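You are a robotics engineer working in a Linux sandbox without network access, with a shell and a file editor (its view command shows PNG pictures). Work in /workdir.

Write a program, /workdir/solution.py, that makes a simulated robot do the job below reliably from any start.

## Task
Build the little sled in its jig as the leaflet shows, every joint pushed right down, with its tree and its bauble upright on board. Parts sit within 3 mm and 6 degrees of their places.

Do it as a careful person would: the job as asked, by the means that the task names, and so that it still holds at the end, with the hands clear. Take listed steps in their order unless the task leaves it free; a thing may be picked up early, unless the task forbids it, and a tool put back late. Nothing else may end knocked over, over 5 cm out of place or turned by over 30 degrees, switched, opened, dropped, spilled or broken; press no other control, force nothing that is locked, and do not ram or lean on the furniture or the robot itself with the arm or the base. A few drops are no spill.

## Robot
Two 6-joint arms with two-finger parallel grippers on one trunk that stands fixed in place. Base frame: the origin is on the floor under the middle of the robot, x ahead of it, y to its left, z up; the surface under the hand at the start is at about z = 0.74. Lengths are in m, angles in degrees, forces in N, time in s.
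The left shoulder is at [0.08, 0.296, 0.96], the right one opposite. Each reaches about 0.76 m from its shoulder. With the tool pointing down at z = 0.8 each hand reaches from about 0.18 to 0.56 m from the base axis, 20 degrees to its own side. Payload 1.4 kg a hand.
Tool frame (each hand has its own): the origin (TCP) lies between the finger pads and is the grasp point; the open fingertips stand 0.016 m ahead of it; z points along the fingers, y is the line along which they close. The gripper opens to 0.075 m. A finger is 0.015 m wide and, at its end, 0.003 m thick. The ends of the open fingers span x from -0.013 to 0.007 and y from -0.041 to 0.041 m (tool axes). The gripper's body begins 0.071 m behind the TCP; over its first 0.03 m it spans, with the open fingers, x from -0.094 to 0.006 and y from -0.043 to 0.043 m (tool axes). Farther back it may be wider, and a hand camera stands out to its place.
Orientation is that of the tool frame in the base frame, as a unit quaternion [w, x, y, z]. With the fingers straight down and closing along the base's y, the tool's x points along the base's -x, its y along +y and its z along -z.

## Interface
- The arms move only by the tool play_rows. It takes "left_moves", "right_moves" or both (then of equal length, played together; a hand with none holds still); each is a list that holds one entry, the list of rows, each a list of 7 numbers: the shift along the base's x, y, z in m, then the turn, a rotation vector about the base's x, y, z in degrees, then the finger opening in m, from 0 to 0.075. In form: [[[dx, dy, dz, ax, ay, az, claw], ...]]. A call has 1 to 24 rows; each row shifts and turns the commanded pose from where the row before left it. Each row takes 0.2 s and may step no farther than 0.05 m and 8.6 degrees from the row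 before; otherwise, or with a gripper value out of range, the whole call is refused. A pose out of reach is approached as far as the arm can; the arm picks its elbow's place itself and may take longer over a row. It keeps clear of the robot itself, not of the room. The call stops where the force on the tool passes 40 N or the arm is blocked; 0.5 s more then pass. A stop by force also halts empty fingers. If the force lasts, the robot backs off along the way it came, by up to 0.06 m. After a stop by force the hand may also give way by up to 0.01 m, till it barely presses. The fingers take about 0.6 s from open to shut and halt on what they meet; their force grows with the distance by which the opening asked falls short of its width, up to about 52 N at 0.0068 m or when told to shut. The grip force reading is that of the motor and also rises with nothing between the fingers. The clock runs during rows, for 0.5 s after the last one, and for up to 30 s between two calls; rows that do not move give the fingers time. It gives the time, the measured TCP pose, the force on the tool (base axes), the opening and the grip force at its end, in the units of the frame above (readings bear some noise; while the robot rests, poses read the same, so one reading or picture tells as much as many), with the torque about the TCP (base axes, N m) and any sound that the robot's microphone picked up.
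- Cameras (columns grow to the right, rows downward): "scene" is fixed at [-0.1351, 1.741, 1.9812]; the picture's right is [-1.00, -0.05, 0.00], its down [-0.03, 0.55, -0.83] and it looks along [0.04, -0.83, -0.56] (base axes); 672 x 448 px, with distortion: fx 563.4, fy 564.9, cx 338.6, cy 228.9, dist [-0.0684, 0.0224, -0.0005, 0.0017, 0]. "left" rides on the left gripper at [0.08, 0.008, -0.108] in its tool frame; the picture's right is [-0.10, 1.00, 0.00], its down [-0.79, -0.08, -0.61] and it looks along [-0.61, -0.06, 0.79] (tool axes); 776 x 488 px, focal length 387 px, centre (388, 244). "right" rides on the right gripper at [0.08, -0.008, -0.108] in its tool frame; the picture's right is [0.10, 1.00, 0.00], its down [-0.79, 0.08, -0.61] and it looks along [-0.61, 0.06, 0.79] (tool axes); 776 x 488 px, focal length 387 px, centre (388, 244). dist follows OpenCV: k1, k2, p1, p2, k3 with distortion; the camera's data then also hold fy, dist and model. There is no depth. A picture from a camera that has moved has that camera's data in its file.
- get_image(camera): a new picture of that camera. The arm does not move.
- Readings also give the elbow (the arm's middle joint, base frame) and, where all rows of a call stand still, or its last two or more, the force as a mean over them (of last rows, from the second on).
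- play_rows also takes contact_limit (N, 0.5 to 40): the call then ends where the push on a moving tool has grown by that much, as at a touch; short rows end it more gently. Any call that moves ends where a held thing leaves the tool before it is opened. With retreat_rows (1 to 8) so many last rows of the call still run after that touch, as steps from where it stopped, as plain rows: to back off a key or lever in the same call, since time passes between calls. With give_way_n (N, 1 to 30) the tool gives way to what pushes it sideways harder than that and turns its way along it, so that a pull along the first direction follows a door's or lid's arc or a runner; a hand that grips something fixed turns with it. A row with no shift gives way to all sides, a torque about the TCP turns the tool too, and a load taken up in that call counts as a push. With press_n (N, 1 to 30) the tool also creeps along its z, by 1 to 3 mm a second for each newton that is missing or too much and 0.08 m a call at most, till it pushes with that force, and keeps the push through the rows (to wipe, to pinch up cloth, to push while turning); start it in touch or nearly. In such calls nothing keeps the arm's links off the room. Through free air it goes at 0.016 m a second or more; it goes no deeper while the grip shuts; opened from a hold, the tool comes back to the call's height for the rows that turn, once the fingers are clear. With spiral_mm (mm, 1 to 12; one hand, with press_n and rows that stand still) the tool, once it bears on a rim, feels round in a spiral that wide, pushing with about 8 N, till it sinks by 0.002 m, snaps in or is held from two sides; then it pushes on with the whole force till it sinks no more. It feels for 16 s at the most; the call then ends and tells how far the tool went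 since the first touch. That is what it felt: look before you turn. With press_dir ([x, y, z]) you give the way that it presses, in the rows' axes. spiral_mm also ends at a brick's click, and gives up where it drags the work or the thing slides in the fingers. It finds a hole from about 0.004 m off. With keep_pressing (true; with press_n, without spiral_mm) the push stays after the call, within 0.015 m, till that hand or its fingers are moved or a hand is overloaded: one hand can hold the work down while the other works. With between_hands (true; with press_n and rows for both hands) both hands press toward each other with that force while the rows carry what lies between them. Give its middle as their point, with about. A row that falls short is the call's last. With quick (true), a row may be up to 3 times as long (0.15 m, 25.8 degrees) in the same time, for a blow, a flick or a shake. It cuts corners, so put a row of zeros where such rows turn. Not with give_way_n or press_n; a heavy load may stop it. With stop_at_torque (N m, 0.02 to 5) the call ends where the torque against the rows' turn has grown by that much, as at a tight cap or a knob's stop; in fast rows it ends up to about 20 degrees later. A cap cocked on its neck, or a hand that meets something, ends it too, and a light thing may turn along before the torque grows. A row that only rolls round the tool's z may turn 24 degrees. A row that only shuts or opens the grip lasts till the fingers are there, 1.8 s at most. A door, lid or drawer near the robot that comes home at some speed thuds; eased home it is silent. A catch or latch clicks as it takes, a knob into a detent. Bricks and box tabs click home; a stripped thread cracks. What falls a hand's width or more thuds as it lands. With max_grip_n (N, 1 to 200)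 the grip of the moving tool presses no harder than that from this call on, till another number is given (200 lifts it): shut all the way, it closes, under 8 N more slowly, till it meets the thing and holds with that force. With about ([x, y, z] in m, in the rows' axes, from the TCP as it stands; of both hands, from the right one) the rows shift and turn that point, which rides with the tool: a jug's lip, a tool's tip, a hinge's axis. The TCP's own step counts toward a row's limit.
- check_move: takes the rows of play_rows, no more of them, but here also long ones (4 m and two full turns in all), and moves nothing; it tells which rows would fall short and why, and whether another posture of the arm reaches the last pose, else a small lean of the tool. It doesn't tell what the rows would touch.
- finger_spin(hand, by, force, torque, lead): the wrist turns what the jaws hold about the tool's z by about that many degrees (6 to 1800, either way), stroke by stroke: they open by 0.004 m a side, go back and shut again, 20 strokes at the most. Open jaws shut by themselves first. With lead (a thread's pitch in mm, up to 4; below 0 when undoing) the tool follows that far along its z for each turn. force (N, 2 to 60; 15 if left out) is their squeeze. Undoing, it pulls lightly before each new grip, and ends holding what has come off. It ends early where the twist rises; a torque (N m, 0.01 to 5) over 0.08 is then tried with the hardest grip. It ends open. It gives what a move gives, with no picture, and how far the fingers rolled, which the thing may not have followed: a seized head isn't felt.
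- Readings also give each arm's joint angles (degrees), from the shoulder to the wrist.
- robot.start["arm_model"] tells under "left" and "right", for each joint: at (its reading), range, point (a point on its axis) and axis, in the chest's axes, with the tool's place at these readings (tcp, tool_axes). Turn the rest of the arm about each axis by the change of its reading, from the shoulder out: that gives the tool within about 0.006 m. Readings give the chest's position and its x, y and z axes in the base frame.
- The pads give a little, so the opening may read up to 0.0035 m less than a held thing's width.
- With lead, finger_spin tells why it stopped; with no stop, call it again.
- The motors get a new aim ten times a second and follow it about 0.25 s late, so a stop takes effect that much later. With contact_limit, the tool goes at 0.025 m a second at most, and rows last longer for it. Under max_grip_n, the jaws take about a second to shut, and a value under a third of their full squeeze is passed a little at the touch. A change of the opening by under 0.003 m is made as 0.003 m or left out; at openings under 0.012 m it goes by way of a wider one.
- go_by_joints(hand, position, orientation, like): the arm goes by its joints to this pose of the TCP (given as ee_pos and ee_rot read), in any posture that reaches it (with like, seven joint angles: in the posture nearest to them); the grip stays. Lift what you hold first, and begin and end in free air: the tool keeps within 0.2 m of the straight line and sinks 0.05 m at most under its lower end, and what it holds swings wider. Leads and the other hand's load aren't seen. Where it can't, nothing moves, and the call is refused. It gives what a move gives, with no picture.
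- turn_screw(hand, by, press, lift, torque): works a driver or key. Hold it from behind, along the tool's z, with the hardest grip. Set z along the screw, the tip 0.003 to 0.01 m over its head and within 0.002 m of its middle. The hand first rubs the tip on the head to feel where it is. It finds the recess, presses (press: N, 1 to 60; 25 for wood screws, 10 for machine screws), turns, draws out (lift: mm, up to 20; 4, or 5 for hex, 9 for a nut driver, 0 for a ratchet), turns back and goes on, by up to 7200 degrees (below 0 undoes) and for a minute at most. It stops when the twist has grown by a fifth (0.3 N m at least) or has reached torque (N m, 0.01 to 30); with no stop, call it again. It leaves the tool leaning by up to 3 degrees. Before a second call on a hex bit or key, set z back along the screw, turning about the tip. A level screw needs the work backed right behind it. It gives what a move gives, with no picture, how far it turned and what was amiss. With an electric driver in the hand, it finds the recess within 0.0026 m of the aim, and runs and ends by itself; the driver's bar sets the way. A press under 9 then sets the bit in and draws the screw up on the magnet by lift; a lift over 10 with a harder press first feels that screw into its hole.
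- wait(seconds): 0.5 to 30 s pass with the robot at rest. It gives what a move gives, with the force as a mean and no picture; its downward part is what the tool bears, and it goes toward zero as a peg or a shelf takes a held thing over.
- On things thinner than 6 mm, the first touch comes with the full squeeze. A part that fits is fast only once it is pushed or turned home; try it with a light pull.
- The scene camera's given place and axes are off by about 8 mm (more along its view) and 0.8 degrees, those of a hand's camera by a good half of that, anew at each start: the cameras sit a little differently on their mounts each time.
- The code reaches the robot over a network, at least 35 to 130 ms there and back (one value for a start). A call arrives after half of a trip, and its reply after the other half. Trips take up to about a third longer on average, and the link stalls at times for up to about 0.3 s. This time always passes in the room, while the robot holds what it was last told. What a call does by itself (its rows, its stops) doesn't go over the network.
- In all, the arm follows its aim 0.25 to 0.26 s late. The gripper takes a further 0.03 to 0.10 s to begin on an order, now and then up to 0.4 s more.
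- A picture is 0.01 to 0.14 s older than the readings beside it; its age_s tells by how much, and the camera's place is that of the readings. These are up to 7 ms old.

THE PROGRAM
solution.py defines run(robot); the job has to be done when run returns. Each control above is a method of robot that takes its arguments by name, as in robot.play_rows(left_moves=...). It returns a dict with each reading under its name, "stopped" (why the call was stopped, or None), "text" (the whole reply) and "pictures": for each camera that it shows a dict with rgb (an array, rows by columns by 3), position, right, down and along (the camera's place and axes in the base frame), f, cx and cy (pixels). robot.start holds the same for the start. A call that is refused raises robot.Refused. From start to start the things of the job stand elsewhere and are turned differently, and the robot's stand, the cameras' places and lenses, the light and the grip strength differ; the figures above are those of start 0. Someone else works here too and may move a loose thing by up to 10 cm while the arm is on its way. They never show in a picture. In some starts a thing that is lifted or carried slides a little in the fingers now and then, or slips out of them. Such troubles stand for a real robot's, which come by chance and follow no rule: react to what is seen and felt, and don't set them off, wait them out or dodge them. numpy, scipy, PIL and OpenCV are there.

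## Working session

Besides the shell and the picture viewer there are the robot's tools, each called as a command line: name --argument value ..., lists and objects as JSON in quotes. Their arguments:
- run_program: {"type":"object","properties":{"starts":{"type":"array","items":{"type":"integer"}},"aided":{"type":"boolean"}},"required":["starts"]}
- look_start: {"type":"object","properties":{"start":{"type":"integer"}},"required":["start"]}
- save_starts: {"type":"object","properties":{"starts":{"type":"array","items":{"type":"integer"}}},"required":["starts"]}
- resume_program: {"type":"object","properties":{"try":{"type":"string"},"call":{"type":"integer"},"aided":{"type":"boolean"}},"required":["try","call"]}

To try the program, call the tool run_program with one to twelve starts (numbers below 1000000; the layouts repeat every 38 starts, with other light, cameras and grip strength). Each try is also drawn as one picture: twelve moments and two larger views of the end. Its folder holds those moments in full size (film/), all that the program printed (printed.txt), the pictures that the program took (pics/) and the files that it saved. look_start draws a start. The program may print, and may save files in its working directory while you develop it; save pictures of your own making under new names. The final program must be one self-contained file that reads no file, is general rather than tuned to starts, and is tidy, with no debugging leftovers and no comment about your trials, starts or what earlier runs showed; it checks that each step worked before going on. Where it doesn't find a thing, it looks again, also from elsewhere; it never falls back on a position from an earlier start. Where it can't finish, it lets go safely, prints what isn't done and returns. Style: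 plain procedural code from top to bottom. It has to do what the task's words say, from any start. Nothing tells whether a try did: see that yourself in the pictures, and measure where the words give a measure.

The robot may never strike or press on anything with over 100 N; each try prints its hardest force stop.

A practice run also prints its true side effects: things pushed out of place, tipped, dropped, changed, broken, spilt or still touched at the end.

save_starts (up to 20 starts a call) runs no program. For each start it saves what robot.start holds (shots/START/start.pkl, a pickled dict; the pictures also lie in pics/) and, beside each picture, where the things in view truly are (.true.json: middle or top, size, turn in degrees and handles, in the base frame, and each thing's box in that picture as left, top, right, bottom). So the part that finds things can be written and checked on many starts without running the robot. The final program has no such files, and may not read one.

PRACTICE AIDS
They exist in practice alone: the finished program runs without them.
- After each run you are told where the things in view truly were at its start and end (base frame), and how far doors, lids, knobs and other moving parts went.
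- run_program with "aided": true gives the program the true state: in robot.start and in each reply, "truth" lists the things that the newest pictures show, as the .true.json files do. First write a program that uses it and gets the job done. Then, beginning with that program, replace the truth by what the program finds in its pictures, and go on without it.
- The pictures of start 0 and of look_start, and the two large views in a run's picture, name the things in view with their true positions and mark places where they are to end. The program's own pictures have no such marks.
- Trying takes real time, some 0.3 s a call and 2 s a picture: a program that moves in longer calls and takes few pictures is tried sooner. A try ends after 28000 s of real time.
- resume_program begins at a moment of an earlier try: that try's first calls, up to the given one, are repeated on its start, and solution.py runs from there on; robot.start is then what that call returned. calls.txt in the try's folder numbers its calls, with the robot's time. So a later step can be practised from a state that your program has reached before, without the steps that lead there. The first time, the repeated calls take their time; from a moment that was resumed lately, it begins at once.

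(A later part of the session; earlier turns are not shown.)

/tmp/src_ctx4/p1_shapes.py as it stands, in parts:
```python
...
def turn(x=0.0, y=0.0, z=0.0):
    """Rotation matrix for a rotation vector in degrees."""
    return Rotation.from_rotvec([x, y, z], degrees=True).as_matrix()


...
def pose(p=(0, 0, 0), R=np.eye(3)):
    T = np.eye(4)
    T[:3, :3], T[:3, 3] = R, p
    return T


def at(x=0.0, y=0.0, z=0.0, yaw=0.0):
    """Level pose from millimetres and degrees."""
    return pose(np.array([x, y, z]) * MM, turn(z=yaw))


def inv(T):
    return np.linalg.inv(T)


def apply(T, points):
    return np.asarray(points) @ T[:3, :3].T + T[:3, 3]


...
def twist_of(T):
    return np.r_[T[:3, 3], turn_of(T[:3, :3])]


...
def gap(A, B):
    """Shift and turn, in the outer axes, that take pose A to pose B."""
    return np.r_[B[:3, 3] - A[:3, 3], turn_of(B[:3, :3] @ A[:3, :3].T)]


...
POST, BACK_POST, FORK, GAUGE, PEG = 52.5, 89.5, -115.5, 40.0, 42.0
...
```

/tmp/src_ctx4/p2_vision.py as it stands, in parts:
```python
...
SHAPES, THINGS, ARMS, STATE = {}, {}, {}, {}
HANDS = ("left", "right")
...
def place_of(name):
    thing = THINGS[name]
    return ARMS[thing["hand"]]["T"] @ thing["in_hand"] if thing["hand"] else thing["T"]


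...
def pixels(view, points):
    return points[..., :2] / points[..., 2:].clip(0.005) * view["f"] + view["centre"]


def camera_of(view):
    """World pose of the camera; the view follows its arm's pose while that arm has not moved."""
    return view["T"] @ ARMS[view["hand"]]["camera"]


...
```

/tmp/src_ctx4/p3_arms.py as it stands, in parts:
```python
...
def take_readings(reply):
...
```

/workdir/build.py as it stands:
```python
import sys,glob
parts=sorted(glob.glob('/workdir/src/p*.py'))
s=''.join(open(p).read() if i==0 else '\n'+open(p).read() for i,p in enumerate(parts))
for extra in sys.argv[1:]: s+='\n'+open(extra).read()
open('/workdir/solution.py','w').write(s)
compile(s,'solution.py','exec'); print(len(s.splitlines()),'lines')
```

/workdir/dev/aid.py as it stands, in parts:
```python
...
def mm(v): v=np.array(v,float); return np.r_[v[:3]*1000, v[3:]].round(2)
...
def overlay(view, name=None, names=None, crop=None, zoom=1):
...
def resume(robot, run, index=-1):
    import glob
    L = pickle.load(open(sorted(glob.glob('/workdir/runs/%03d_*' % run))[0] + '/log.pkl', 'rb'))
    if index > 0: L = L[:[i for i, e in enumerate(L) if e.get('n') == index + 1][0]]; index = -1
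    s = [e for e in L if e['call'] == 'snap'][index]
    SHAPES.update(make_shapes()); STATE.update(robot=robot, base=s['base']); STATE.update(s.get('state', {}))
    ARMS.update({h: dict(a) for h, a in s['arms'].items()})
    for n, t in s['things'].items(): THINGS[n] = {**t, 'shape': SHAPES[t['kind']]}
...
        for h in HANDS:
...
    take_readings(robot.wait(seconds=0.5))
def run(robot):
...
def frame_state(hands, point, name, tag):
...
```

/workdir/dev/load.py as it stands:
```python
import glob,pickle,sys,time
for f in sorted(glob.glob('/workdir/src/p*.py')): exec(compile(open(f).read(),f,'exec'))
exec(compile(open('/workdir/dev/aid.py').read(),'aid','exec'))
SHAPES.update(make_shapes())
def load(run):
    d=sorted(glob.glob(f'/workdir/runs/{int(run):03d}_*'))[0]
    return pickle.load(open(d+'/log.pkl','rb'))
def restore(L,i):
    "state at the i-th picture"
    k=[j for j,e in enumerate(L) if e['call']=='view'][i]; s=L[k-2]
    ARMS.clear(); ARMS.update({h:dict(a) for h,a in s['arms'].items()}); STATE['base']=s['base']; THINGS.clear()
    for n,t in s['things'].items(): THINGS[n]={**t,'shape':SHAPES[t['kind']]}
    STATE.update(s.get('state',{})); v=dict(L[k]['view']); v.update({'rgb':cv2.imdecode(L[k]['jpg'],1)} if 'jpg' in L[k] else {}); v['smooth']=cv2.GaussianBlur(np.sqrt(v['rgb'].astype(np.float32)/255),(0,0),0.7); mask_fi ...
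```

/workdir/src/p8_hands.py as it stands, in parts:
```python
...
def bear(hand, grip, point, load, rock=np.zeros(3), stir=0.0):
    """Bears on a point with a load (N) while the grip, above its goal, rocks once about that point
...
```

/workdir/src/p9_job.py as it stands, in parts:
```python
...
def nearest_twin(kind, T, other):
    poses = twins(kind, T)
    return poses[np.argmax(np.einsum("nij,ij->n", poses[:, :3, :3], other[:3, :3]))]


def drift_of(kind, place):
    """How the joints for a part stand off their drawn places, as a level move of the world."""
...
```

```bash
cd /workdir; cut -c1-220 runs/023_start3/notes.txt | grep -v "pick\|width"
```

```text
1 bearer 1 plan ('left', True, '2.8', '8') [52.5 1.2 67.0 -3.9 3.9 89.9]
22 over bearer 1 0.92/255 slid [-0.6 0.1 0.5 -0.3 -0.6 -0.1] miss [0.6 1.0 20.2 0.6 -0.2 -0.3]
30 over bearer 1 0.92/270 slid [-0.0 0.0 0.1 -0.0 0.0 -0.1] miss [-1.4 0.0 -1.2 -0.1 0.1 -1.1]
38 over bearer 1 0.92/272 slid [0.0 0.0 -0.0 -0.0 0.0 0.0] miss [-1.6 0.6 -1.6 0.2 0.2 -0.9]
46 over bearer 1 0.92/274 slid [-0.0 0.0 -0.0 -0.0 -0.1 0.0] miss [-1.4 -0.1 0.5 -0.0 0.2 -0.8]
54 over bearer 1 0.91/282 slid [-0.0 0.0 -0.0 -0.0 0.0 0.0] miss [1.3 -0.1 0.1 0.1 -0.1 0.9]
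66 down [-0.0 0.0 15.8 -0.2 -0.2 -0.1]
67   F [0.0 -0.0 -1.5] [-1.4 -0.4 13.4] h 13.5 [-4.9 1.3 0.4] 
68   F [0.3 0.0 -1.5] [-0.8 1.3 11.6] h 11.8 [-0.0 0.5 0.2] 
69   F [0.4 -0.1 -1.5] [-0.8 1.4 11.1] h 11.3 [-4.9 1.0 -0.3] 
70   F [0.5 -0.3 -2.7] [-0.6 1.3 11.2] h 11.5 [4.7 -1.5 3.3] 
71   F [0.6 -0.4 -3.9] [-1.2 1.2 9.7] h 10.1 [-2.5 0.6 2.6] 
72   F [0.7 -0.6 -3.9] [-0.8 0.7 9.0] h 9.4 [-2.7 1.6 2.9] 
73   F [0.8 -0.7 -5.3] [-1.1 0.2 6.9] h 7.5 [-2.6 0.8 4.3] 
74   F [1.0 -0.7 -5.3] [-1.0 0.8 6.4] h 7.0 [-2.2 1.7 3.6] 
75   F [1.1 -0.8 -6.8] [-0.8 0.9 5.5] h 6.2 [-2.8 2.5 5.4] 
76   F [1.2 -0.9 -8.5] [-1.2 1.0 4.8] h 5.7 [-2.8 1.6 6.7] 
77   F [1.3 -1.0 -10.4] [-1.2 1.8 3.9] h 5.0 [-2.8 2.4 8.7] 
78   F [1.5 -1.2 -12.4] [-1.2 1.0 -2.3] h -1.0 [-1.6 1.9 10.7] 
79   F [1.6 -1.3 -12.4] [-1.0 1.0 -2.7] h -1.4 [-3.3 1.5 11.7] 
80   F [1.7 -1.5 -14.7] [-1.4 0.8 -3.4] h -1.9 [-4.4 1.2 13.6] 
81   F [1.9 -1.6 -16.4] [-1.3 0.9 -3.8] h -2.1 [-2.3 1.5 15.3] 
84 in [0.2 1.5 0.3 0.1 0.0 0.0]
92 sled r2(-0.0 -0.1 0.1 -2.9 -0.0 -0.0|0.8) r1(0.1 0.1 0.0 -2.1 0.0 -0.0|0.9) b1(0.1 1.6 0.2 0.0 0.3 -0.0|0.8)
92 bearer 2 plan ('left', True, '1.1', '8') [-52.5 -0.0 59.0 0.0 0.0 -90.0]
110 over bearer 2 0.86/218 slid [-0.3 -0.0 0.1 -0.1 -0.0 0.1] miss [0.9 -0.0 19.8 0.1 -0.1 -0.1]
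118 over bearer 2 0.87/218 slid [-0.0 -0.0 0.1 -0.0 0.0 -0.0] miss [-0.1 0.6 -0.6 0.2 0.0 -0.0]
125 down [-0.1 0.1 14.8 -0.0 -0.1 -0.0]
126   F [0.0 -0.0 -1.5] [-0.4 -1.9 14.4] h 14.5 [-3.1 2.2 0.6] 
127   F [0.1 0.2 -2.7] [-0.0 -2.7 12.9] h 13.2 [2.0 -1.4 1.2] 
128   F [0.1 0.3 -2.7] [-0.6 -0.9 12.6] h 12.8 [-0.6 0.9 0.4] 
129   F [0.1 0.4 -3.9] [-0.1 -0.4 12.0] h 12.4 [0.8 -1.7 3.2] 
130   F [0.1 0.5 -5.3] [-0.2 -0.3 11.5] h 12.1 [-0.3 0.8 4.0] 
131   F [0.2 0.5 -6.8] [-0.6 -1.0 9.9] h 10.5 [-1.7 -0.5 5.9] 
132   F [0.2 0.6 -6.8] [-0.4 -1.4 8.4] h 9.1 [0.1 -1.1 5.9] 
133   F [0.3 0.8 -6.8] [-0.8 -1.9 4.9] h 5.6 [-0.6 -0.0 4.8] 
134   F [0.4 1.0 -6.8] [-0.3 -2.2 3.4] h 4.1 [-2.2 -0.5 5.7] 
135   F [0.4 1.3 -6.8] [-0.5 -2.2 2.8] h 3.4 [-1.4 -0.6 5.5] 
136   F [0.5 1.6 -8.5] [-0.1 -2.6 2.0] h 2.8 [0.8 -1.7 8.1] 
137   F [0.5 1.9 -10.4] [-0.8 -2.6 1.5] h 2.6 [-0.3 -1.0 9.4] 
138   F [0.6 2.2 -12.4] [-0.7 -2.7 1.1] h 2.4 [0.5 -2.8 11.3] 
139   F [0.7 2.5 -14.7] [-0.5 -2.5 0.4] h 1.9 [0.7 -3.5 14.2] 
140   F [0.7 2.8 -17.1] [-0.8 -2.7 -0.4] h 1.3 [-1.6 -2.6 15.8] 
141   F [0.8 3.1 -19.8] [-0.7 -2.7 -1.1] h 0.8 [-1.1 -2.0 18.1] 
144 in [0.1 -3.1 2.2 0.2 -0.4 -0.2]
152 sled r2(-0.2 -0.1 0.0 -2.3 0.0 -0.1|0.9) r1(0.1 0.2 -0.1 -1.2 -0.1 -0.0|0.8) b1(0.1 1.3 0.6 0.3 -0.9 -0.1|0.9) b2(-0.2 -2.7 5.4 -1.1 0.2 -0.2|0.6)
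152 press bearer 2 [-0.0 29.0 22.0] 5.97
170   P [-0.1 0.1 -2.0] [-0.2 -0.8 -1.3] 
171   P [-0.1 0.2 -4.0] [-0.8 0.5 -5.1] 
172   P [-0.0 0.1 -6.0] [-0.9 -0.5 -6.4] 
173   P [0.1 0.2 -8.0] [-1.4 -1.2 -6.8] 
174   P [0.3 0.3 -10.0] [-0.6 -0.2 -7.2] 
178 sled r2(-0.2 0.2 0.2 3.4 -0.0 0.0|0.9) r1(0.0 0.2 0.1 3.7 -0.1 -0.1|0.9) b1(0.1 -1.5 4.2 5.9 -0.2 -0.2|0.9) b2(-0.3 -2.2 3.8 -1.2 0.3 0.1|0.8)
178 press bearer 1 [0.0 29.0 22.0] 7.11
199   P [-0.1 -0.0 -2.0] [-3.7 2.4 -2.5] 
200   P [0.3 -0.3 -4.0] [-4.5 1.5 -7.2] 
201   P [0.9 -0.5 -6.0] [-4.5 1.6 -7.9] 
202   P [1.4 -0.7 -8.0] [-4.8 1.0 -8.5] 
203   P [2.0 -0.8 -10.0] [-4.0 1.7 -8.7] 
204   P [2.5 -1.0 -12.0] [-4.0 1.8 -9.2] 
208 sled r2(-0.1 -0.1 0.1 -2.2 0.1 -0.0|0.9) r1(-0.0 -0.0 -0.1 -1.5 0.1 0.1|0.9) b1(-0.5 1.2 1.5 1.5 -1.4 0.9|0.7) b2(0.0 -1.4 5.2 -1.6 1.0 0.3|0.6)
208 press bearer 2 [-0.0 29.0 22.0] 5.98
227   P [-0.1 0.2 -2.0] [0.8 -1.1 -0.6] 
228   P [-0.1 0.3 -4.0] [0.7 -1.1 -1.9] 
229   P [-0.2 0.4 -6.0] [-0.7 -0.4 -7.0] 
230   P [-0.1 0.5 -8.0] [-0.9 -0.7 -8.0] 
231   P [-0.0 0.6 -10.0] [-0.8 -0.5 -8.3] 
232   P [0.1 0.6 -12.0] [-0.6 -0.3 -8.8] 
233   P [0.1 0.7 -14.0] [-0.7 -0.5 -9.3] 
237 sled r2(0.0 0.2 0.1 2.9 0.0 0.1|0.9) r1(0.1 0.1 0.1 3.2 -0.1 -0.1|0.9) b1(0.5 -1.3 3.7 5.1 -0.5 -0.3|0.9) b2(-0.3 -2.0 4.1 -1.8 0.3 -0.0|0.8)
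237 press bearer 1 [0.0 29.0 22.0] 6.21
255   P [-0.0 -0.0 -2.0] [-2.5 1.1 -5.5] 
256   P [0.3 -0.2 -4.0] [-2.5 1.1 -6.6] 
257   P [0.6 -0.3 -6.0] [-2.4 1.3 -7.1] 
258   P [0.9 -0.5 -8.0] [-2.8 1.1 -7.6] 
259   P [1.2 -0.6 -10.0] [-2.7 0.7 -8.1] 
260   P [1.5 -0.7 -12.0] [-2.5 1.0 -8.6] 
261   P [1.8 -0.8 -14.0] [-2.6 1.1 -9.0] 
262   P [2.1 -0.9 -16.0] [-2.6 1.3 -9.4] 
266 sled r2(-0.0 -0.1 0.1 -2.1 0.1 -0.0|0.9) r1(0.0 -0.1 0.0 -1.5 0.1 0.0|0.9) b1(0.1 1.2 0.6 0.3 -1.1 0.1|0.8) b2(-0.2 -1.0 5.7 -3.0 1.2 0.1|0.7)
266 press bearer 2 [-0.0 29.0 22.0] 7.21
287   P [-0.1 0.0 -2.0] [0.1 -0.7 -1.4] 
288   P [-0.1 0.1 -4.0] [-0.2 0.1 -5.1] 
289   P [-0.1 0.1 -6.0] [-0.7 -1.2 -7.7] 
290   P [-0.0 0.2 -8.0] [-0.3 -0.8 -8.3] 
291   P [0.0 0.3 -10.0] [-0.2 -0.5 -8.8] 
292   P [0.1 0.4 -12.0] [-0.2 -0.1 -9.2] 
293   P [0.1 0.4 -14.0] [-0.3 -0.3 -9.6] 
294   P [0.1 0.4 -16.0] [-0.6 -0.4 -10.1] 
295   P [0.2 0.5 -18.0] [-0.5 -0.6 -10.4] 
299 sled r2(0.1 0.0 0.1 -0.9 -0.1 -0.1|0.9) r1(0.1 0.3 -0.1 -0.1 -0.1 -0.1|0.9) b1(0.5 0.8 1.1 1.4 -0.7 -0.2|0.8) b2(-0.2 0.2 5.7 -4.5 0.4 0.0|0.8)
299 press bearer 2 [-0.0 29.0 22.0] 7.92
320   P [0.0 0.1 -2.0] [-0.1 0.3 -2.2] 
321   P [0.0 0.0 -4.0] [0.5 0.1 -4.6] 
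322   P [-0.0 0.0 -6.0] [-0.0 -0.6 -5.8] 
323   P [-0.0 0.1 -8.0] [-0.5 -1.1 -6.4] 
324   P [0.0 0.2 -10.0] [0.4 -0.2 -6.7] 
325   P [-0.0 0.2 -12.0] [-0.2 -0.5 -7.2] 
326   P [0.0 0.3 -14.0] [-0.1 -0.3 -7.9] 
327   P [0.0 0.3 -16.0] [-0.2 -0.2 -8.4] 
328   P [0.1 0.4 -18.0] [-0.5 -0.4 -8.9] 
329   P [0.1 0.4 -20.0] [-0.4 -0.3 -9.3] 
333 sled r2(-0.1 0.1 0.1 2.3 0.0 0.0|0.9) r1(0.1 0.1 0.0 2.8 -0.0 -0.1|0.9) b1(0.4 -1.1 3.4 4.5 -0.7 -0.3|0.8) b2(-0.2 -1.6 3.6 -1.1 0.5 0.1|0.8)
```

```bash
cd /workdir; cat > exp/e14.py <<'E'
def go(robot):
    resume(robot,23,66); hand='left'; name='bearer 1'; arm=ARMS[hand]; thing=THINGS[name]
    arm['aim']=arm['read']
    STATE['place']=place=at(POST,0,38); point=apply(place,(0,0,0.010))
    grip=drift_of('bearer',place)@nearest_twin('bearer',place,place_of(name))@inv(thing['in_hand'])
    def hold(fx,fy,F,waits=0,see=True):
        bear(hand,grip,point,np.array([fx,fy,-F])); hs=[mm(gap(grip,arm['T']))[2]]
        for _ in range(waits): take_readings(robot.wait(seconds=3)); hs.append(mm(gap(grip,arm['T']))[2])
        print((fx,fy,F),mm(gap(grip,arm['T']))[:2].round(1),np.round(hs,1),arm['force'].round(1),end='')
        frame_state(HANDS,point,name,'') if see else print()
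    hold(0,0,0); hold(0,0,3,3); hold(0,0,5,3); hold(0,0,0)
    hold(1,0,0); hold(-1,0,0); hold(0,0,0,see=False); hold(0,.8,0); hold(0,-.8,0); hold(0,0,0)
    hold(0,0,3,1); hold(2,0,3,1); hold(-2,0,3,1); hold(0,1.5,3,1); hold(0,-1.5,3,1); hold(0,0,3,1)
    hold(2,0,3,1); hold(-2,0,3,1); hold(0,1.5,3,1); hold(0,-1.5,3,1); hold(0,0,0)
    for v in STATE['latest']: cv2.imwrite(v['hand']+'.png',overlay(v,zoom=3))
E
python3 - <<'E'
s=open('dev/aid.py').read()
s=s.replace("    take_readings(robot.wait(seconds=0.5))","""    for e in L[max(i for i, e in enumerate(L) if e is s):]:
        for h in HANDS:
            for row in e.get('kw', {}).get(h + '_moves', [[]])[0]:
                A = ARMS[h]['aim']; ARMS[h]['aim'] = pose(A[:3, 3] + row[:3], turn(*row[3:6]) @ A[:3, :3]); ARMS[h]['claw'] = row[6]
    take_readings(robot.wait(seconds=0.5))""")
open('dev/aid.py','w').write(s)
E
sed -i "/arm\['aim'\]=arm\['read'\]/d" exp/e14.py; python3 build.py dev/aid.py exp/e14.py; grep -n "^66 \|^25[3-5] " runs/023_start3/calls.txt; wc -l runs/023_start3/calls.txt; head -3 runs/023_start3/calls.txt
```

```text
1924 lines
66:66 107.2 s play_rows
253:253 286.9 s play_rows
254:254 287.9 s play_rows
255:255 290.6 s play_rows
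521 runs/023_start3/calls.txt
1 0.2 s get_image
2 0.4 s get_image
3 1.6 s play_rows
```

resume_program --try "023_start3" --call 254

```text
start 3: the program ran to its end; ended at 384 s after 78 calls; force stops 0; side effects: sledge bearer is still touched; picture: runs/024_start3/film.png
truly, at the start (base frame, m): sled runner middle [0.459, 0.228, 0.778], turned -94.0 degrees; sled runner middle [0.456, 0.183, 0.778], turned -94.0 degrees; cross bearer middle [0.313, 0.247, 0.756], turned 91.0 degrees; cross bearer middle [0.46, 0.31, 0.76], turned -94.0 degrees; backrest middle [0.539, 0.305, 0.784], turned -94.0 degrees; narrow slat middle [0.393, -0.106, 0.756], turned -103.0 degrees; narrow slat middle [0.366, -0.223, 0.756], turned -103.0 degrees; wide slat middle [0.379, -0.165, 0.756], turned -103.0 degrees; tow bar middle [0.58, -0.176, 0.748], turned 94.0 degrees; small bauble middle [0.635, -0.161, 0.772], turned 156.0 degrees; mini yarn tree middle [0.583, -0.274, 0.777], turned 8.0 degrees; green mailer left front ear middle [0.305, -0.463, 0.741], turned to -0.0 degrees (shut 90.0, open 0.0); green mailer left outer wall middle [0.375, -0.445, 0.741], turned to -0.0 degrees (shut 90.0, open 0.0); green mailer left wall top middle [0.375, -0.41, 0.741], turned to -0.0 degrees (shut 90.0, open 0.0); green mailer left inner wall middle [0.375, -0.376, 0.741], turned to -0.0 degrees (shut 90.0, open 0.0); green mailer front wall middle [0.303, -0.58, 0.741], turned to -0.0 degrees (shut 90.0, open 0.0)
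truly, at the end (base frame, m): sled runner middle [0.455, 0.12, 0.782], turned -90.0 degrees; sled runner middle [0.457, 0.042, 0.782], turned -90.0 degrees; cross bearer middle [0.313, 0.247, 0.756], turned 91.0 degrees; cross bearer middle [0.522, 0.082, 0.806], turned -87.0 degrees; backrest middle [0.539, 0.305, 0.784], turned -94.0 degrees; narrow slat middle [0.393, -0.106, 0.756], turned -103.0 degrees; narrow slat middle [0.366, -0.223, 0.756], turned -103.0 degrees; wide slat middle [0.379, -0.165, 0.756], turned -103.0 degrees; tow bar middle [0.58, -0.176, 0.748], turned 94.0 degrees; small bauble middle [0.635, -0.161, 0.772], turned 156.0 degrees; mini yarn tree middle [0.583, -0.274, 0.777], turned 8.0 degrees; slat rest middle [0.379, -0.165, 0.746], turned -103.0 degrees; slotted rack middle [0.472, 0.267, 0.745], turned -94.0 degrees; ornament rack middle [0.522, -0.12, 0.748], turned -90.0 degrees; leaflet middle [0.765, 0.148, 0.873], turned -91.0 degrees; green mailer left inner wall middle [0.375, -0.376, 0.741], turned to -0.0 degrees (shut 90.0, open 0.0)
truly, parts that move: green mailer left front ear turns from 90 (shut) to 0 (open) degrees: -0 at the start, -0 to -0 on the way, -0 at the end; green mailer left outer wall turns from 90 (shut) to 0 (open) degrees: -0 at the start, -0 to -0 on the way, -0 at the end; green mailer left wall top turns from 90 (shut) to 0 (open) degrees: -0 at the start, -0 to -0 on the way, -0 at the end; green mailer left inner wall turns from 90 (shut) to 0 (open) degrees: -0 at the start, -0 to -0 on the way, -0 at the end; green mailer front wall turns from 90 (shut) to 0 (open) degrees: -0 at the start, -0 to -0 on the way, -0 at the end
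 0.2) r2(0.1 0.0 -0.2 -0.4 0.0)
(0, 0, 5) [-0.6  1.7] [12.8 12.8 12.6 12.6] [0.8 0.2 3.7]      b1(-0.4 1.2 13.9 0.1 -0.1) r1(-2.1 0.4 0.2 -0.0 0.2) r2(0.0 0.1 -0.1 -1.7 0.0)
(0, 0, 0) [-0.2  1.3] [13.3] [-5.8  2.1 -0.3]      b1(-0.5 1.1 13.9 -0.0 -0.1) r1(-2.1 0.4 0.2 -0.1 0.2) r2(-0.1 -0.1 0.0 -1.8 0.0)
(1, 0, 0) [0.1 1.5] [13.5] [-2.3  0.8  0.2]      b1(-0.3 1.1 13.8 -0.1 -0.3) r1(-2.0 0.4 0.2 -0.1 0.1) r2(0.1 -0.0 -0.0 -1.8 0.0)
(-1, 0, 0) [-3.5 -0.1] [14.4] [-1.5  0.3 -0.7]      b1(-2.8 1.1 14.5 -0.0 0.3) r1(-4.4 0.2 0.9 -0.1 0.5) r2(-2.5 0.0 0.8 -1.7 0.2)
(0, 0, 0) [-1.9  1. ] [14.] [ 0.  -1.   1.3]
(0, 0.8, 0) [-1.5  2.2] [13.8] [-1.1 -0.5  0.3]      b1(-2.1 1.2 13.9 -0.0 0.1) r1(-4.1 0.2 0.8 -0.2 0.5) r2(-1.8 0.1 0.2 -1.7 0.1)
(0, -0.8, 0) [-2.3 -0.8] [14.1] [-1.6  1.1  1.2]      b1(-1.7 1.0 13.9 0.0 0.1) r1(-3.6 0.2 0.6 -0.1 0.4) r2(-1.3 -0.1 0.1 -1.8 0.1)
(0, 0, 0) [-1.7  0.6] [14.2] [-1.   0.5 -0.1]      b1(-1.6 1.2 14.2 0.2 0.2) r1(-3.5 0.2 0.6 -0.2 0.4) r2(-1.3 0.1 0.4 -1.7 0.2)
(0, 0, 3) [-2.3  1. ] [12.3 12.3] [0.5 0.  2.2]      b1(-1.6 1.6 13.3 -0.1 0.0) r1(-3.5 0.2 0.6 -0.1 0.4) r2(-1.1 0.1 0.0 -2.2 -0.0)
(2, 0, 3) [0.4 2.6] [12.2 12.2] [-3.9  1.   1.8]      b1(-0.3 1.6 13.0 -0.0 -0.4) r1(-1.9 0.2 0.1 -0.1 0.1) r2(0.1 0.0 -0.0 -2.4 -0.0)
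(-2, 0, 3) [-3.6  0.5] [11.9 11.8] [ 1.7 -0.1  3.1]      b1(-1.5 1.7 12.9 -0.2 0.2) r1(-2.9 0.2 0.4 -0.1 0.3) r2(-1.0 -0.0 0.1 -2.5 -0.0)
(0, 1.5, 3) [-0.8  3.8] [11.3 11.4] [-1.1  0.3  2.7]      b1(-1.3 2.0 12.5 -0.1 0.2) r1(-2.9 0.2 0.4 -0.1 0.3) r2(-0.9 0.0 0.0 -2.8 -0.0)
(0, -1.5, 3) [-1.8 -0.4] [12. 12.] [-1.   2.1  1.9]      b1(-1.2 1.8 12.5 -0.1 0.5) r1(-2.9 0.1 0.5 -0.1 0.3) r2(-0.8 -0.1 0.0 -2.7 -0.0)
(0, 0, 3) [-1.5  1.1] [11.7 11.5] [0.3 0.  2.3]      b1(-1.2 2.0 12.3 -0.2 0.4) r1(-2.9 0.2 0.4 -0.1 0.3) r2(-0.7 -0.0 0.1 -2.9 -0.0)
(2, 0, 3) [0.4 2.7] [11.3 11.4] [-2.9  1.7  2.7]      b1(-0.2 2.1 12.2 -0.1 0.1) r1(-1.7 0.2 0.1 -0.1 0.1) r2(0.1 -0.0 0.0 -3.0 -0.0)
(-2, 0, 3) [-3.5  1.1] [10.8 10.9] [0.3 0.9 2.1]      b1(-0.8 2.2 11.9 -0.2 -0.2) r1(-2.1 0.1 0.2 -0.0 0.1) r2(-0.3 -0.1 0.1 -3.2 -0.0)
(0, 1.5, 3) [-0.7  3.5] [10.3 10.3] [-0.2  0.5  2.5]      b1(-0.7 2.6 11.5 -0.1 -0.2) r1(-2.2 0.2 0.2 -0.1 0.1) r2(-0.3 -0.0 0.1 -3.4 -0.0)
(0, -1.5, 3) [-1.7 -0. ] [10.9 10.8] [0.4 2.2 3.4]      b1(-0.7 2.5 11.5 -0.1 0.0) r1(-2.2 0.2 0.2 -0.0 0.1) r2(-0.3 -0.1 0.1 -3.4 -0.0)
(0, 0, 0) [-0.4  2.2] [12.6] [ 2.7 -1.3 -0.3]      b1(-0.4 2.5 12.2 -0.0 0.0) r1(-2.1 0.2 0.2 -0.1 0.1) r2(0.1 -0.0 0.8 -3.4 -0.1)
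```

```bash
cd /workdir; head -3 runs/024_start3/printed.txt | cut -c1-200; cat > dev/t23.py <<'E'
exec(open('/workdir/dev/load.py').read())
L=load(24); n=len([e for e in L if e['call']=='view'])
out=[]
for i in (n-2,n-1):
    v=restore(L,i); C=inv(camera_of(v))
    for y in (0.04,-0.04):
        u=pixels(v,apply(C,(0.0525,y,0.055))).astype(int); print(u)
        im=v['rgb'][max(u[1]-45,0):u[1]+45,max(u[0]-55,0):u[0]+55,::-1][::-1,::-1]
        out.append(cv2.resize(np.clip(im*1.3,0,255).astype('u1'),(660,540),interpolation=cv2.INTER_CUBIC) if im.size else np.zeros((540,660,3),'u1'))
cv2.imwrite('pics/a.png',np.vstack([np.hstack(out[:2]),np.hstack(out[2:])]))
E
python3 dev/t23.py
```

```text
(0, 0, 0) [-0.9 -1.3] [16.] [-3.6  1.1  0.9]      b1(-0.4 -0.6 16.1 -0.3 -0.2) r1(-2.2 0.3 0.3 -0.1 0.2) r2(0.0 -0.1 -0.0 -0.3 -0.0)
(0, 0, 3) [-0.2  0.5] [15.  14.9 14.9 14.8] [-1.5 -0.   2. ]      b1(-0.3 -0.2 15.6 -0.2 -0.2) r1(-2.1 0.4 0.2 -0.0 0.2) r2(0.1 0.0 -0.2 -0.4 0.0)
(0, 0, 5) [-0.6  1.7] [12.8 12.8 12.6 12.6] [0.8 0.2 3.7]      b1(-0.4 1.2 13.9 0.1 -0.1) r1(-2.1 0.4 0.2 -0.0 0.2) r2(0.0 0.1 -0.1 -1.7 0.0)
[389 285]
[376  84]
[345 180]
[310 139]
```

View /workdir/pics/a.png

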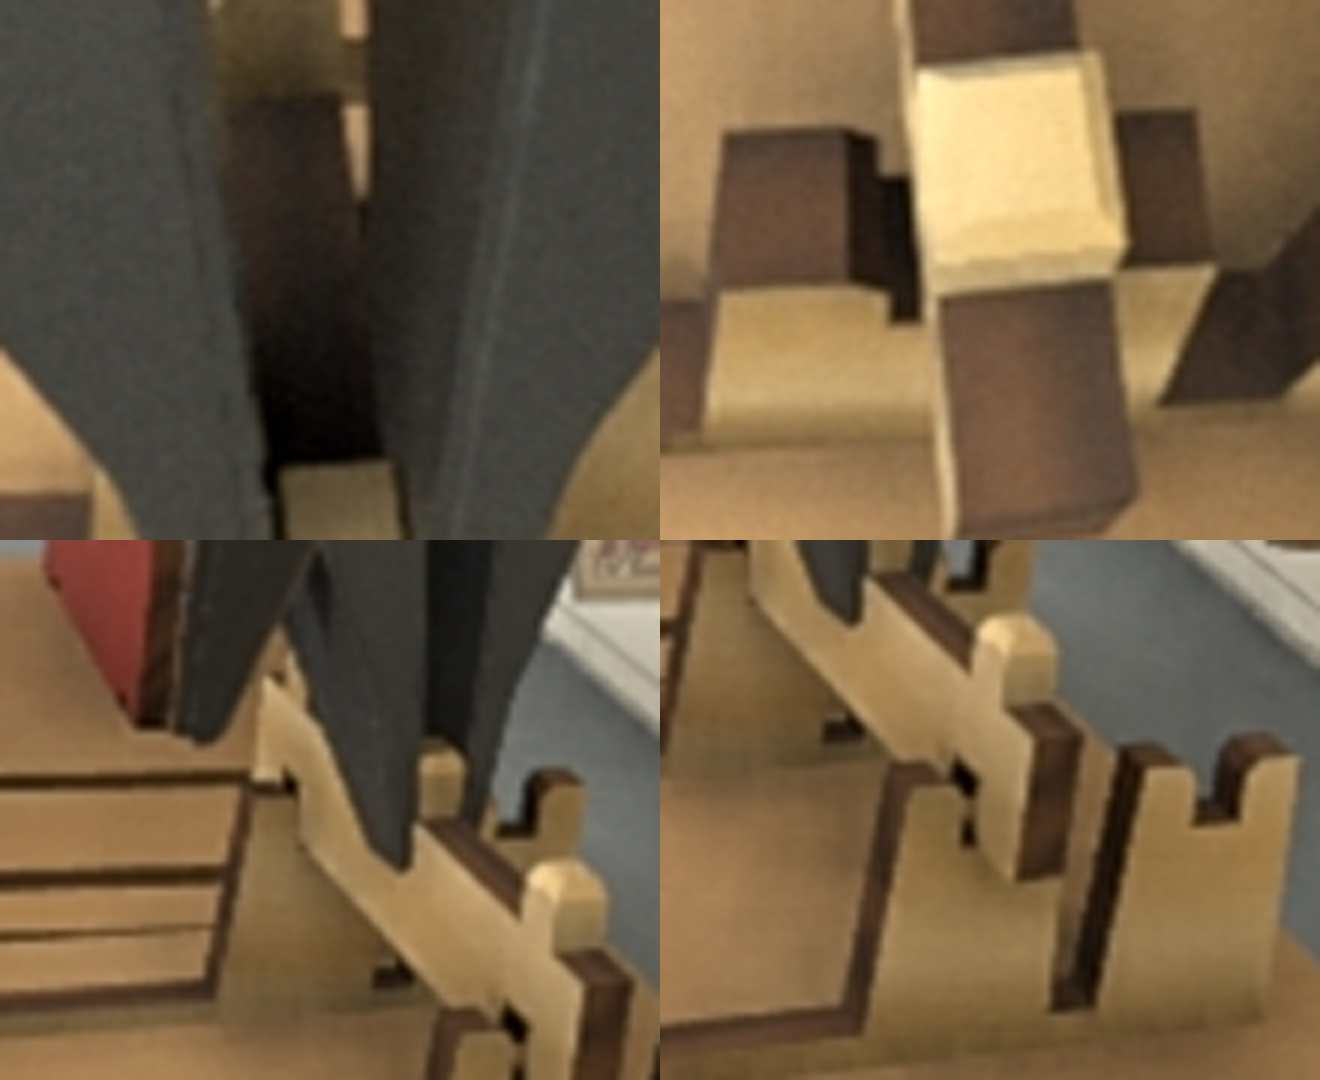

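```bash
cd /workdir; cat > dev/t24.py <<'E'
exec(open('/workdir/dev/load.py').read())
L=load(24); S=[e for e in L if e['call']=='snap']
for s in S[2::6]+S[-1:]:
    t=s['things']; b=s['arms']['left']['T']@t['bearer 1']['in_hand']
    print(mm(twist_of(inv(at(POST,0,38))@b)).round(1) if b[0,0]>0 else mm(twist_of(inv(at(POST,0,38))@b@at(yaw=180))).round(1), mm(gap(at(0,40,8),t['runner 1']['T'])).round(1), mm(gap(at(0,-40,8),t['runner 2']['T'])).round(1))
for e in L:
    if e['call']=='play_rows': print(e['n'],e['r']['left_torque'],end=' ')
E
python3 dev/t24.py; grep "over bearer 1" runs/023_start3/notes.txt | wc -l
```

```text
[-0.9  0.5 14.9  0.  -0.1  2.6] [-2.2  0.3  0.3 -0.1  0.2 -0.1] [ 0.  -0.1 -0.  -0.3 -0.  -0.1]
[-0.5  1.4 13.7 -0.  -0.3  2.7] [-2.1  0.4  0.2 -0.1  0.2 -0.1] [-0.1 -0.1  0.  -1.8  0.  -0.1]
[-3.1 -1.  14.2 -0.2  0.2  2.4] [-4.1  0.2  0.8 -0.2  0.5 -0.2] [-1.8  0.1  0.2 -1.7  0.1 -0. ]
[-0.1  2.6 12.4  0.1 -0.3  2.7] [-3.5  0.2  0.6 -0.1  0.4 -0.1] [-1.1  0.1  0.  -2.2 -0.   0. ]
[-2.9 -0.6 12.2 -0.1  0.7  2.3] [-2.9  0.2  0.4 -0.1  0.3 -0.2] [-0.9  0.   0.  -2.8 -0.   0. ]
[-4.4  1.  11.1  0.   0.4  2.4] [-1.7  0.2  0.1 -0.1  0.1 -0.1] [ 0.1 -0.   0.  -3.  -0.  -0. ]
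[-1.2  2.  12.8 -0.1  0.1  2.7] [-2.2  0.2  0.2 -0.   0.1 -0.2] [-0.3 -0.1  0.1 -3.4 -0.  -0. ]
[-1.2  2.  12.8 -0.1  0.1  2.7] [-2.1  0.2  0.2 -0.1  0.1 -0.2] [ 0.1 -0.   0.8 -3.4 -0.1  0. ]
2 [0.06, -0.08, -0.02] 5 [-0.09, 0.03, 0.01] 11 [-0.1, 0.03, 0.03] 17 [0.01, -0.05, -0.02] 20 [-0.02, -0.01, 0.0] 23 [0.01, -0.02, 0.02] 26 [-0.03, 0.03, 0.02] 27 [0.01, 0.01, 0.06] 30 [0.01, -0.04, 0.03] 33 [0.0, 0.0, 0.04] 36 [-0.08, 0.0, 0.0] 40 [-0.1, -0.01, 0.0] 44 [-0.05, -0.07, 0.0] 48 [-0.15, -0.02, -0.01] 52 [-0.03, -0.02, 0.04] 56 [-0.07, -0.03, 0.01] 60 [-0.06, -0.01, 0.03] 64 [-0.09, -0.1, -0.01] 68 [-0.15, -0.02, -0.02] 72 [0.03, 0.03, 0.02] 76 [0.0, -0.02, 0.04] 5
```

```bash
cd /workdir; for r in 010 011 012 013; do echo == $r; grep -v "^ *pick\|^$" runs/${r}_start11/printed.txt | sed 's/, / /g; s/   */ /g' | awk '/bearer/{f=1} f' | cut -c1-105 | head -36; done | head -120
```

```text
== 010
== 011
above hand [[-0.2 -1.0 -0.9]] {'rack': '0.99/649' 'bearer 2': '0.91/212'}
at hand [[-0.1 -0.4 -0.4]] {'rack': '1.00/578' 'bearer 2': '0.91/195'}
grasp err [-0.2 -0.05 0.23 -0.07 -0.12 0.12]
w 0.0066 51.2
over hand [[-0.4 -1.0 -0.0] [0.2 -0.0 0.0]] {'jig': '0.87/795' 'runner 1': '0.88/694' 'runner 2': '0.86/7
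in hand moved [ 0.02 -0.43 -0.13 -0.2 0.26 -0.23] sd [0.26 0.22 0.23 0.32 0.5 0.2 ]
near hand [[0.1 0.3 -0.5] [-0.0 -0.0 0.0]] {'jig': '0.86/785' 'runner 1': '0.88/671' 'runner 2': '0.87/76
seen [-0.59 0.29 21.05 0.08 0.13 0.05]
down [ 2.83 0.97 12.67 0.22 -0.97 0.14] [-1.3 0.9 7.6]
2 [ 2.69 1.25 13.18 0.19 -0.75 0.21] [ 1.2 -0.6 2.3]
4 [ 2.41 1.31 12.89 0.27 -0.34 -0.01] [ 0.6 -1. 3.9]
8 [ 1.76 1.11 12.11 0.08 -0.41 0.15] [1.8 1.1 7.5]
14 [ 0.36 2.36 8.36 0.56 -0.14 0.19] [-0.8 -0.4 11.9]
20 [-2.85 2.5 4. 0.61 0.58 0.03] [ 0.6 0.4 17.9]
push hand [[1.9 -0.8 1.1] [-0.7 -0.2 -0.2]] {'jig': '0.84/768' 'runner 1': '0.71/640' 'runner 2': '0.70/7
seen [ 0.72 1.28 5.37 -0.02 -1.75 0.2 ]
end hand [[-1.2 -0.0 -0.7] [0.2 0.0 -0.2]] {'jig': '0.89/788' 'runner 1': '0.87/714' 'runner 2': '0.86/78
END bearer 2 [ 3.41 9.01 8.05 0.81 -6.03 0.93]
above hand [[3.4 -1.1 -1.0]] {'rack': '0.99/155' 'bearer 1': '0.92/279'}
at hand [[0.1 -0.0 -0.3]] {'rack': '0.99/132' 'bearer 1': '0.93/261'}
grasp err [-0.66 -0.02 -0.52 0.34 0.27 -0.18]
w 0.0066 51.2
over hand [[0.7 1.0 -0.1] [-0.1 0.1 -0.2]] {'jig': '0.86/879' 'runner 1': '0.90/712' 'runner 2': '0.88/82
in hand moved [-0.03 -0.56 -0.04 0.2 0.07 -0.05] sd [0.22 0.21 0.24 0.31 0.4 0.18]
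near hand [[0.2 0.2 -0.2] [0.0 -0.1 -0.1]] {'jig': '0.85/919' 'runner 1': '0.91/699' 'runner 2': '0.89/80
seen [ 0.22 -0.07 23.43 0.14 0.09 -0.12]
down [ 1.83 -1.1 14.33 -0.19 -0.35 -0.13] [ 0.8 -0.6 9.1]
2 [ 1.24 -0.5 15.27 -0.12 -0.06 0.16] [-0.4 0.6 1.7]
4 [ 1.3 -0.76 14.87 -0.01 -0.31 -0.03] [ 0.5 -0.7 3. ]
8 [ 1.19 0.89 13.35 0.3 -0.01 0.09] [ 0.8 -0.3 5.8]
14 [ 1.18 2.48 8.89 0.53 -0.2 0. ] [ 1.5 -0.2 10.3]
20 [ 0.96 3.6 1.17 0.68 -0.05 -0.1 ] [ 0.7 0.2 14.5]
push hand [[0.8 0.2 1.6] [-0.1 -0.3 0.1]] {'jig': '0.90/883' 'runner 1': '0.69/716' 'runner 2': '0.64/819
seen [ 2.04 3.56 3.04 0.32 -0.32 0.21]
end hand [[-0.3 0.4 -0.9] [0.0 -0.0 -0.1]] {'jig': '0.87/931' 'runner 1': '0.78/702' 'runner 2': '0.75/79
END bearer 1 [ 2.46 4.83 2.99 1.2 -0.37 0.3 ]
== 012
== 013
above hand [[4.4 -0.2 -0.9]] {'rack': '1.00/560' 'bearer 2': '0.81/243'}
at hand [[-0.4 -0.1 -0.4]] {'rack': '0.99/518' 'bearer 2': '0.84/262'}
grasp err [-1.19 -0.9 4.67 -0.5 0.76 0.49]
w 0.0074 51.3
bearer 2 w 0.0074 in hand moved [ 0.09 -2.31 0.51 -0.37 -0.54 -0.56]
 seen [-0.8 0.89 20.98 0.1 0.1 0.11]
 down [-0.6 0.25 20.77 0.09 0.08 -0.09] [ 0.6 -0.2 0.9]
 F 1.5 [-2.2 -0.8 20.4 -0.5 0.4 0.1] [1.2 -0.5 2.0] 
 F 2 [-0.2 -1.0 20.2 -0.4 0.1 -0.0] [-1.8 0.7 1.7] 
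 F 3 [-0.0 -0.7 19.8 -0.5 -0.0 0.1] [-2.6 0.4 3.2] 
 F 4 [-0.0 -0.2 19.7 -0.2 -0.0 0.0] [0.1 -0.1 3.2] 
 seen [-0.0 -0.1 20.3 -0.4 0.1 0.1]
 F 6 [-0.1 -0.0 20.0 -0.3 0.0 0.0] [-0.5 -0.5 5.9] 
 F 8 [-0.1 -0.0 19.4 -0.5 0.1 0.0] [0.9 -0.2 7.5] 
 F 10 [-0.4 -0.7 18.9 -0.6 0.0 0.0] [0.5 0.4 9.4] 
 seen [-0.0 -0.6 19.9 -0.9 0.2 0.2]
 F 12 [-1.0 -0.2 18.3 -0.5 0.4 0.1] [-0.7 1.2 9.6] 
 F 14 [-1.2 2.0 12.0 -0.1 0.5 0.2] [0.2 1.0 9.9] 
 F 17 [-1.1 1.8 10.8 -0.2 0.7 0.4] [0.6 1.1 13.8] 
 F 20 [-1.4 2.1 9.7 -0.3 0.7 0.6] [0.0 1.6 18.2] 
 seen [-0.7 2.2 11.7 -3.1 1.1 1.0]
 F 24 [-0.8 3.0 10.7 -0.2 0.6 0.8] [0.1 1.8 23.3] 
 F 28 [-2.4 3.2 8.9 -0.1 0.9 0.9] [-2.8 2.2 27.0] 
 seen [-0.7 2.4 11.2 -3.1 1.1 1.4]
END r2 [5.2 -0.1 3.5 -3.9 -2.8 0.0] 0.91 r1 [-0.4 -0.3 0.3 -3.8 -0.0 -0.0] 0.90 b2 [-0.8 2.4 11.2 -3.0 1.
above hand [[0.6 0.2 0.1]] {'rack': '0.99/180' 'bearer 1': '0.92/279'}
at hand [[-0.6 0.9 -0.6]] {'rack': '0.99/135' 'bearer 1': '0.83/254'}
grasp err [-2.19 0.56 -0.74 2.09 0.55 0.18]
w 0.0066 51.0
bearer 1 w 0.0066 in hand moved [-0.43 0.77 -0. -0.17 1.72 -0.51]
 seen [-1.92 0.34 20.65 0.04 0.49 -0.1 ]
 down [-0.63 -0.11 19.64 -0.05 0.21 -0.19] [-1.7 -0.7 1.5]
 F 1.5 [-6.8 1.0 16.9 0.2 1.6 0.2] [-0.5 -0.6 0.7] 
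 F 2 [4.5 1.4 15.8 0.2 -1.2 0.1] [-1.4 0.1 -0.1] 
 F 3 [4.0 1.2 15.0 0.2 -0.9 0.1] [1.6 0.9 2.3] 
 F 4 [3.5 1.2 14.7 0.1 -0.8 0.1] [-0.3 0.6 3.3] 
```

```bash
cd /workdir; ls; wc -l src/*.py dev/*.py exp/*.py; ls runs | tail -5
```

```text
build.py
dev
exp
pics
runs
shots
solution.py
src
start0
tab.py
tab2.py
   315 src/p1_shapes.py
   251 src/p2_vision.py
   199 src/p3_arms.py
   153 src/p4_routes.py
   135 src/p5_grasps.py
   277 src/p6_find.py
   129 src/p7_survey.py
   255 src/p8_hands.py
    84 src/p9_job.py
   102 dev/aid.py
    42 dev/ba.py
    29 dev/cache.py
   101 dev/core0.py
    26 dev/fr.py
    10 dev/fr2.py
    10 dev/fr3.py
    32 dev/kin.py
    14 dev/lay.py
    41 dev/lib0.py
    13 dev/load.py
     6 dev/m.py
     4 dev/plan1.py
    42 dev/shapes0.py
    25 dev/t1.py
    24 dev/t10.py
    20 dev/t11.py
    11 dev/t12.py
    14 dev/t13.py
    23 dev/t2.py
    14 dev/t20.py
    17 dev/t21.py
     8 dev/t22.py
    10 dev/t23.py
     7 dev/t24.py
    17 dev/t3.py
    19 dev/t4.py
    26 dev/t5.py
    11 dev/t6.py
    14 dev/t7.py
    41 dev/t8.py
    18 dev/t9.py
    25 dev/util.py
    23 exp/e1.py
    30 exp/e10.py
    17 exp/e11.py
    26 exp/e12.py
    12 exp/e13.py
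    14 exp/e14.py
    32 exp/e2.py
    35 exp/e3.py
     9 exp/e4.py
    22 exp/e5.py
    64 exp/e6.py
    21 exp/e7.py
     7 exp/e8.py
    16 exp/e9.py
  2942 total
020_start3
021_start3
022_start3
023_start3
024_start3
```

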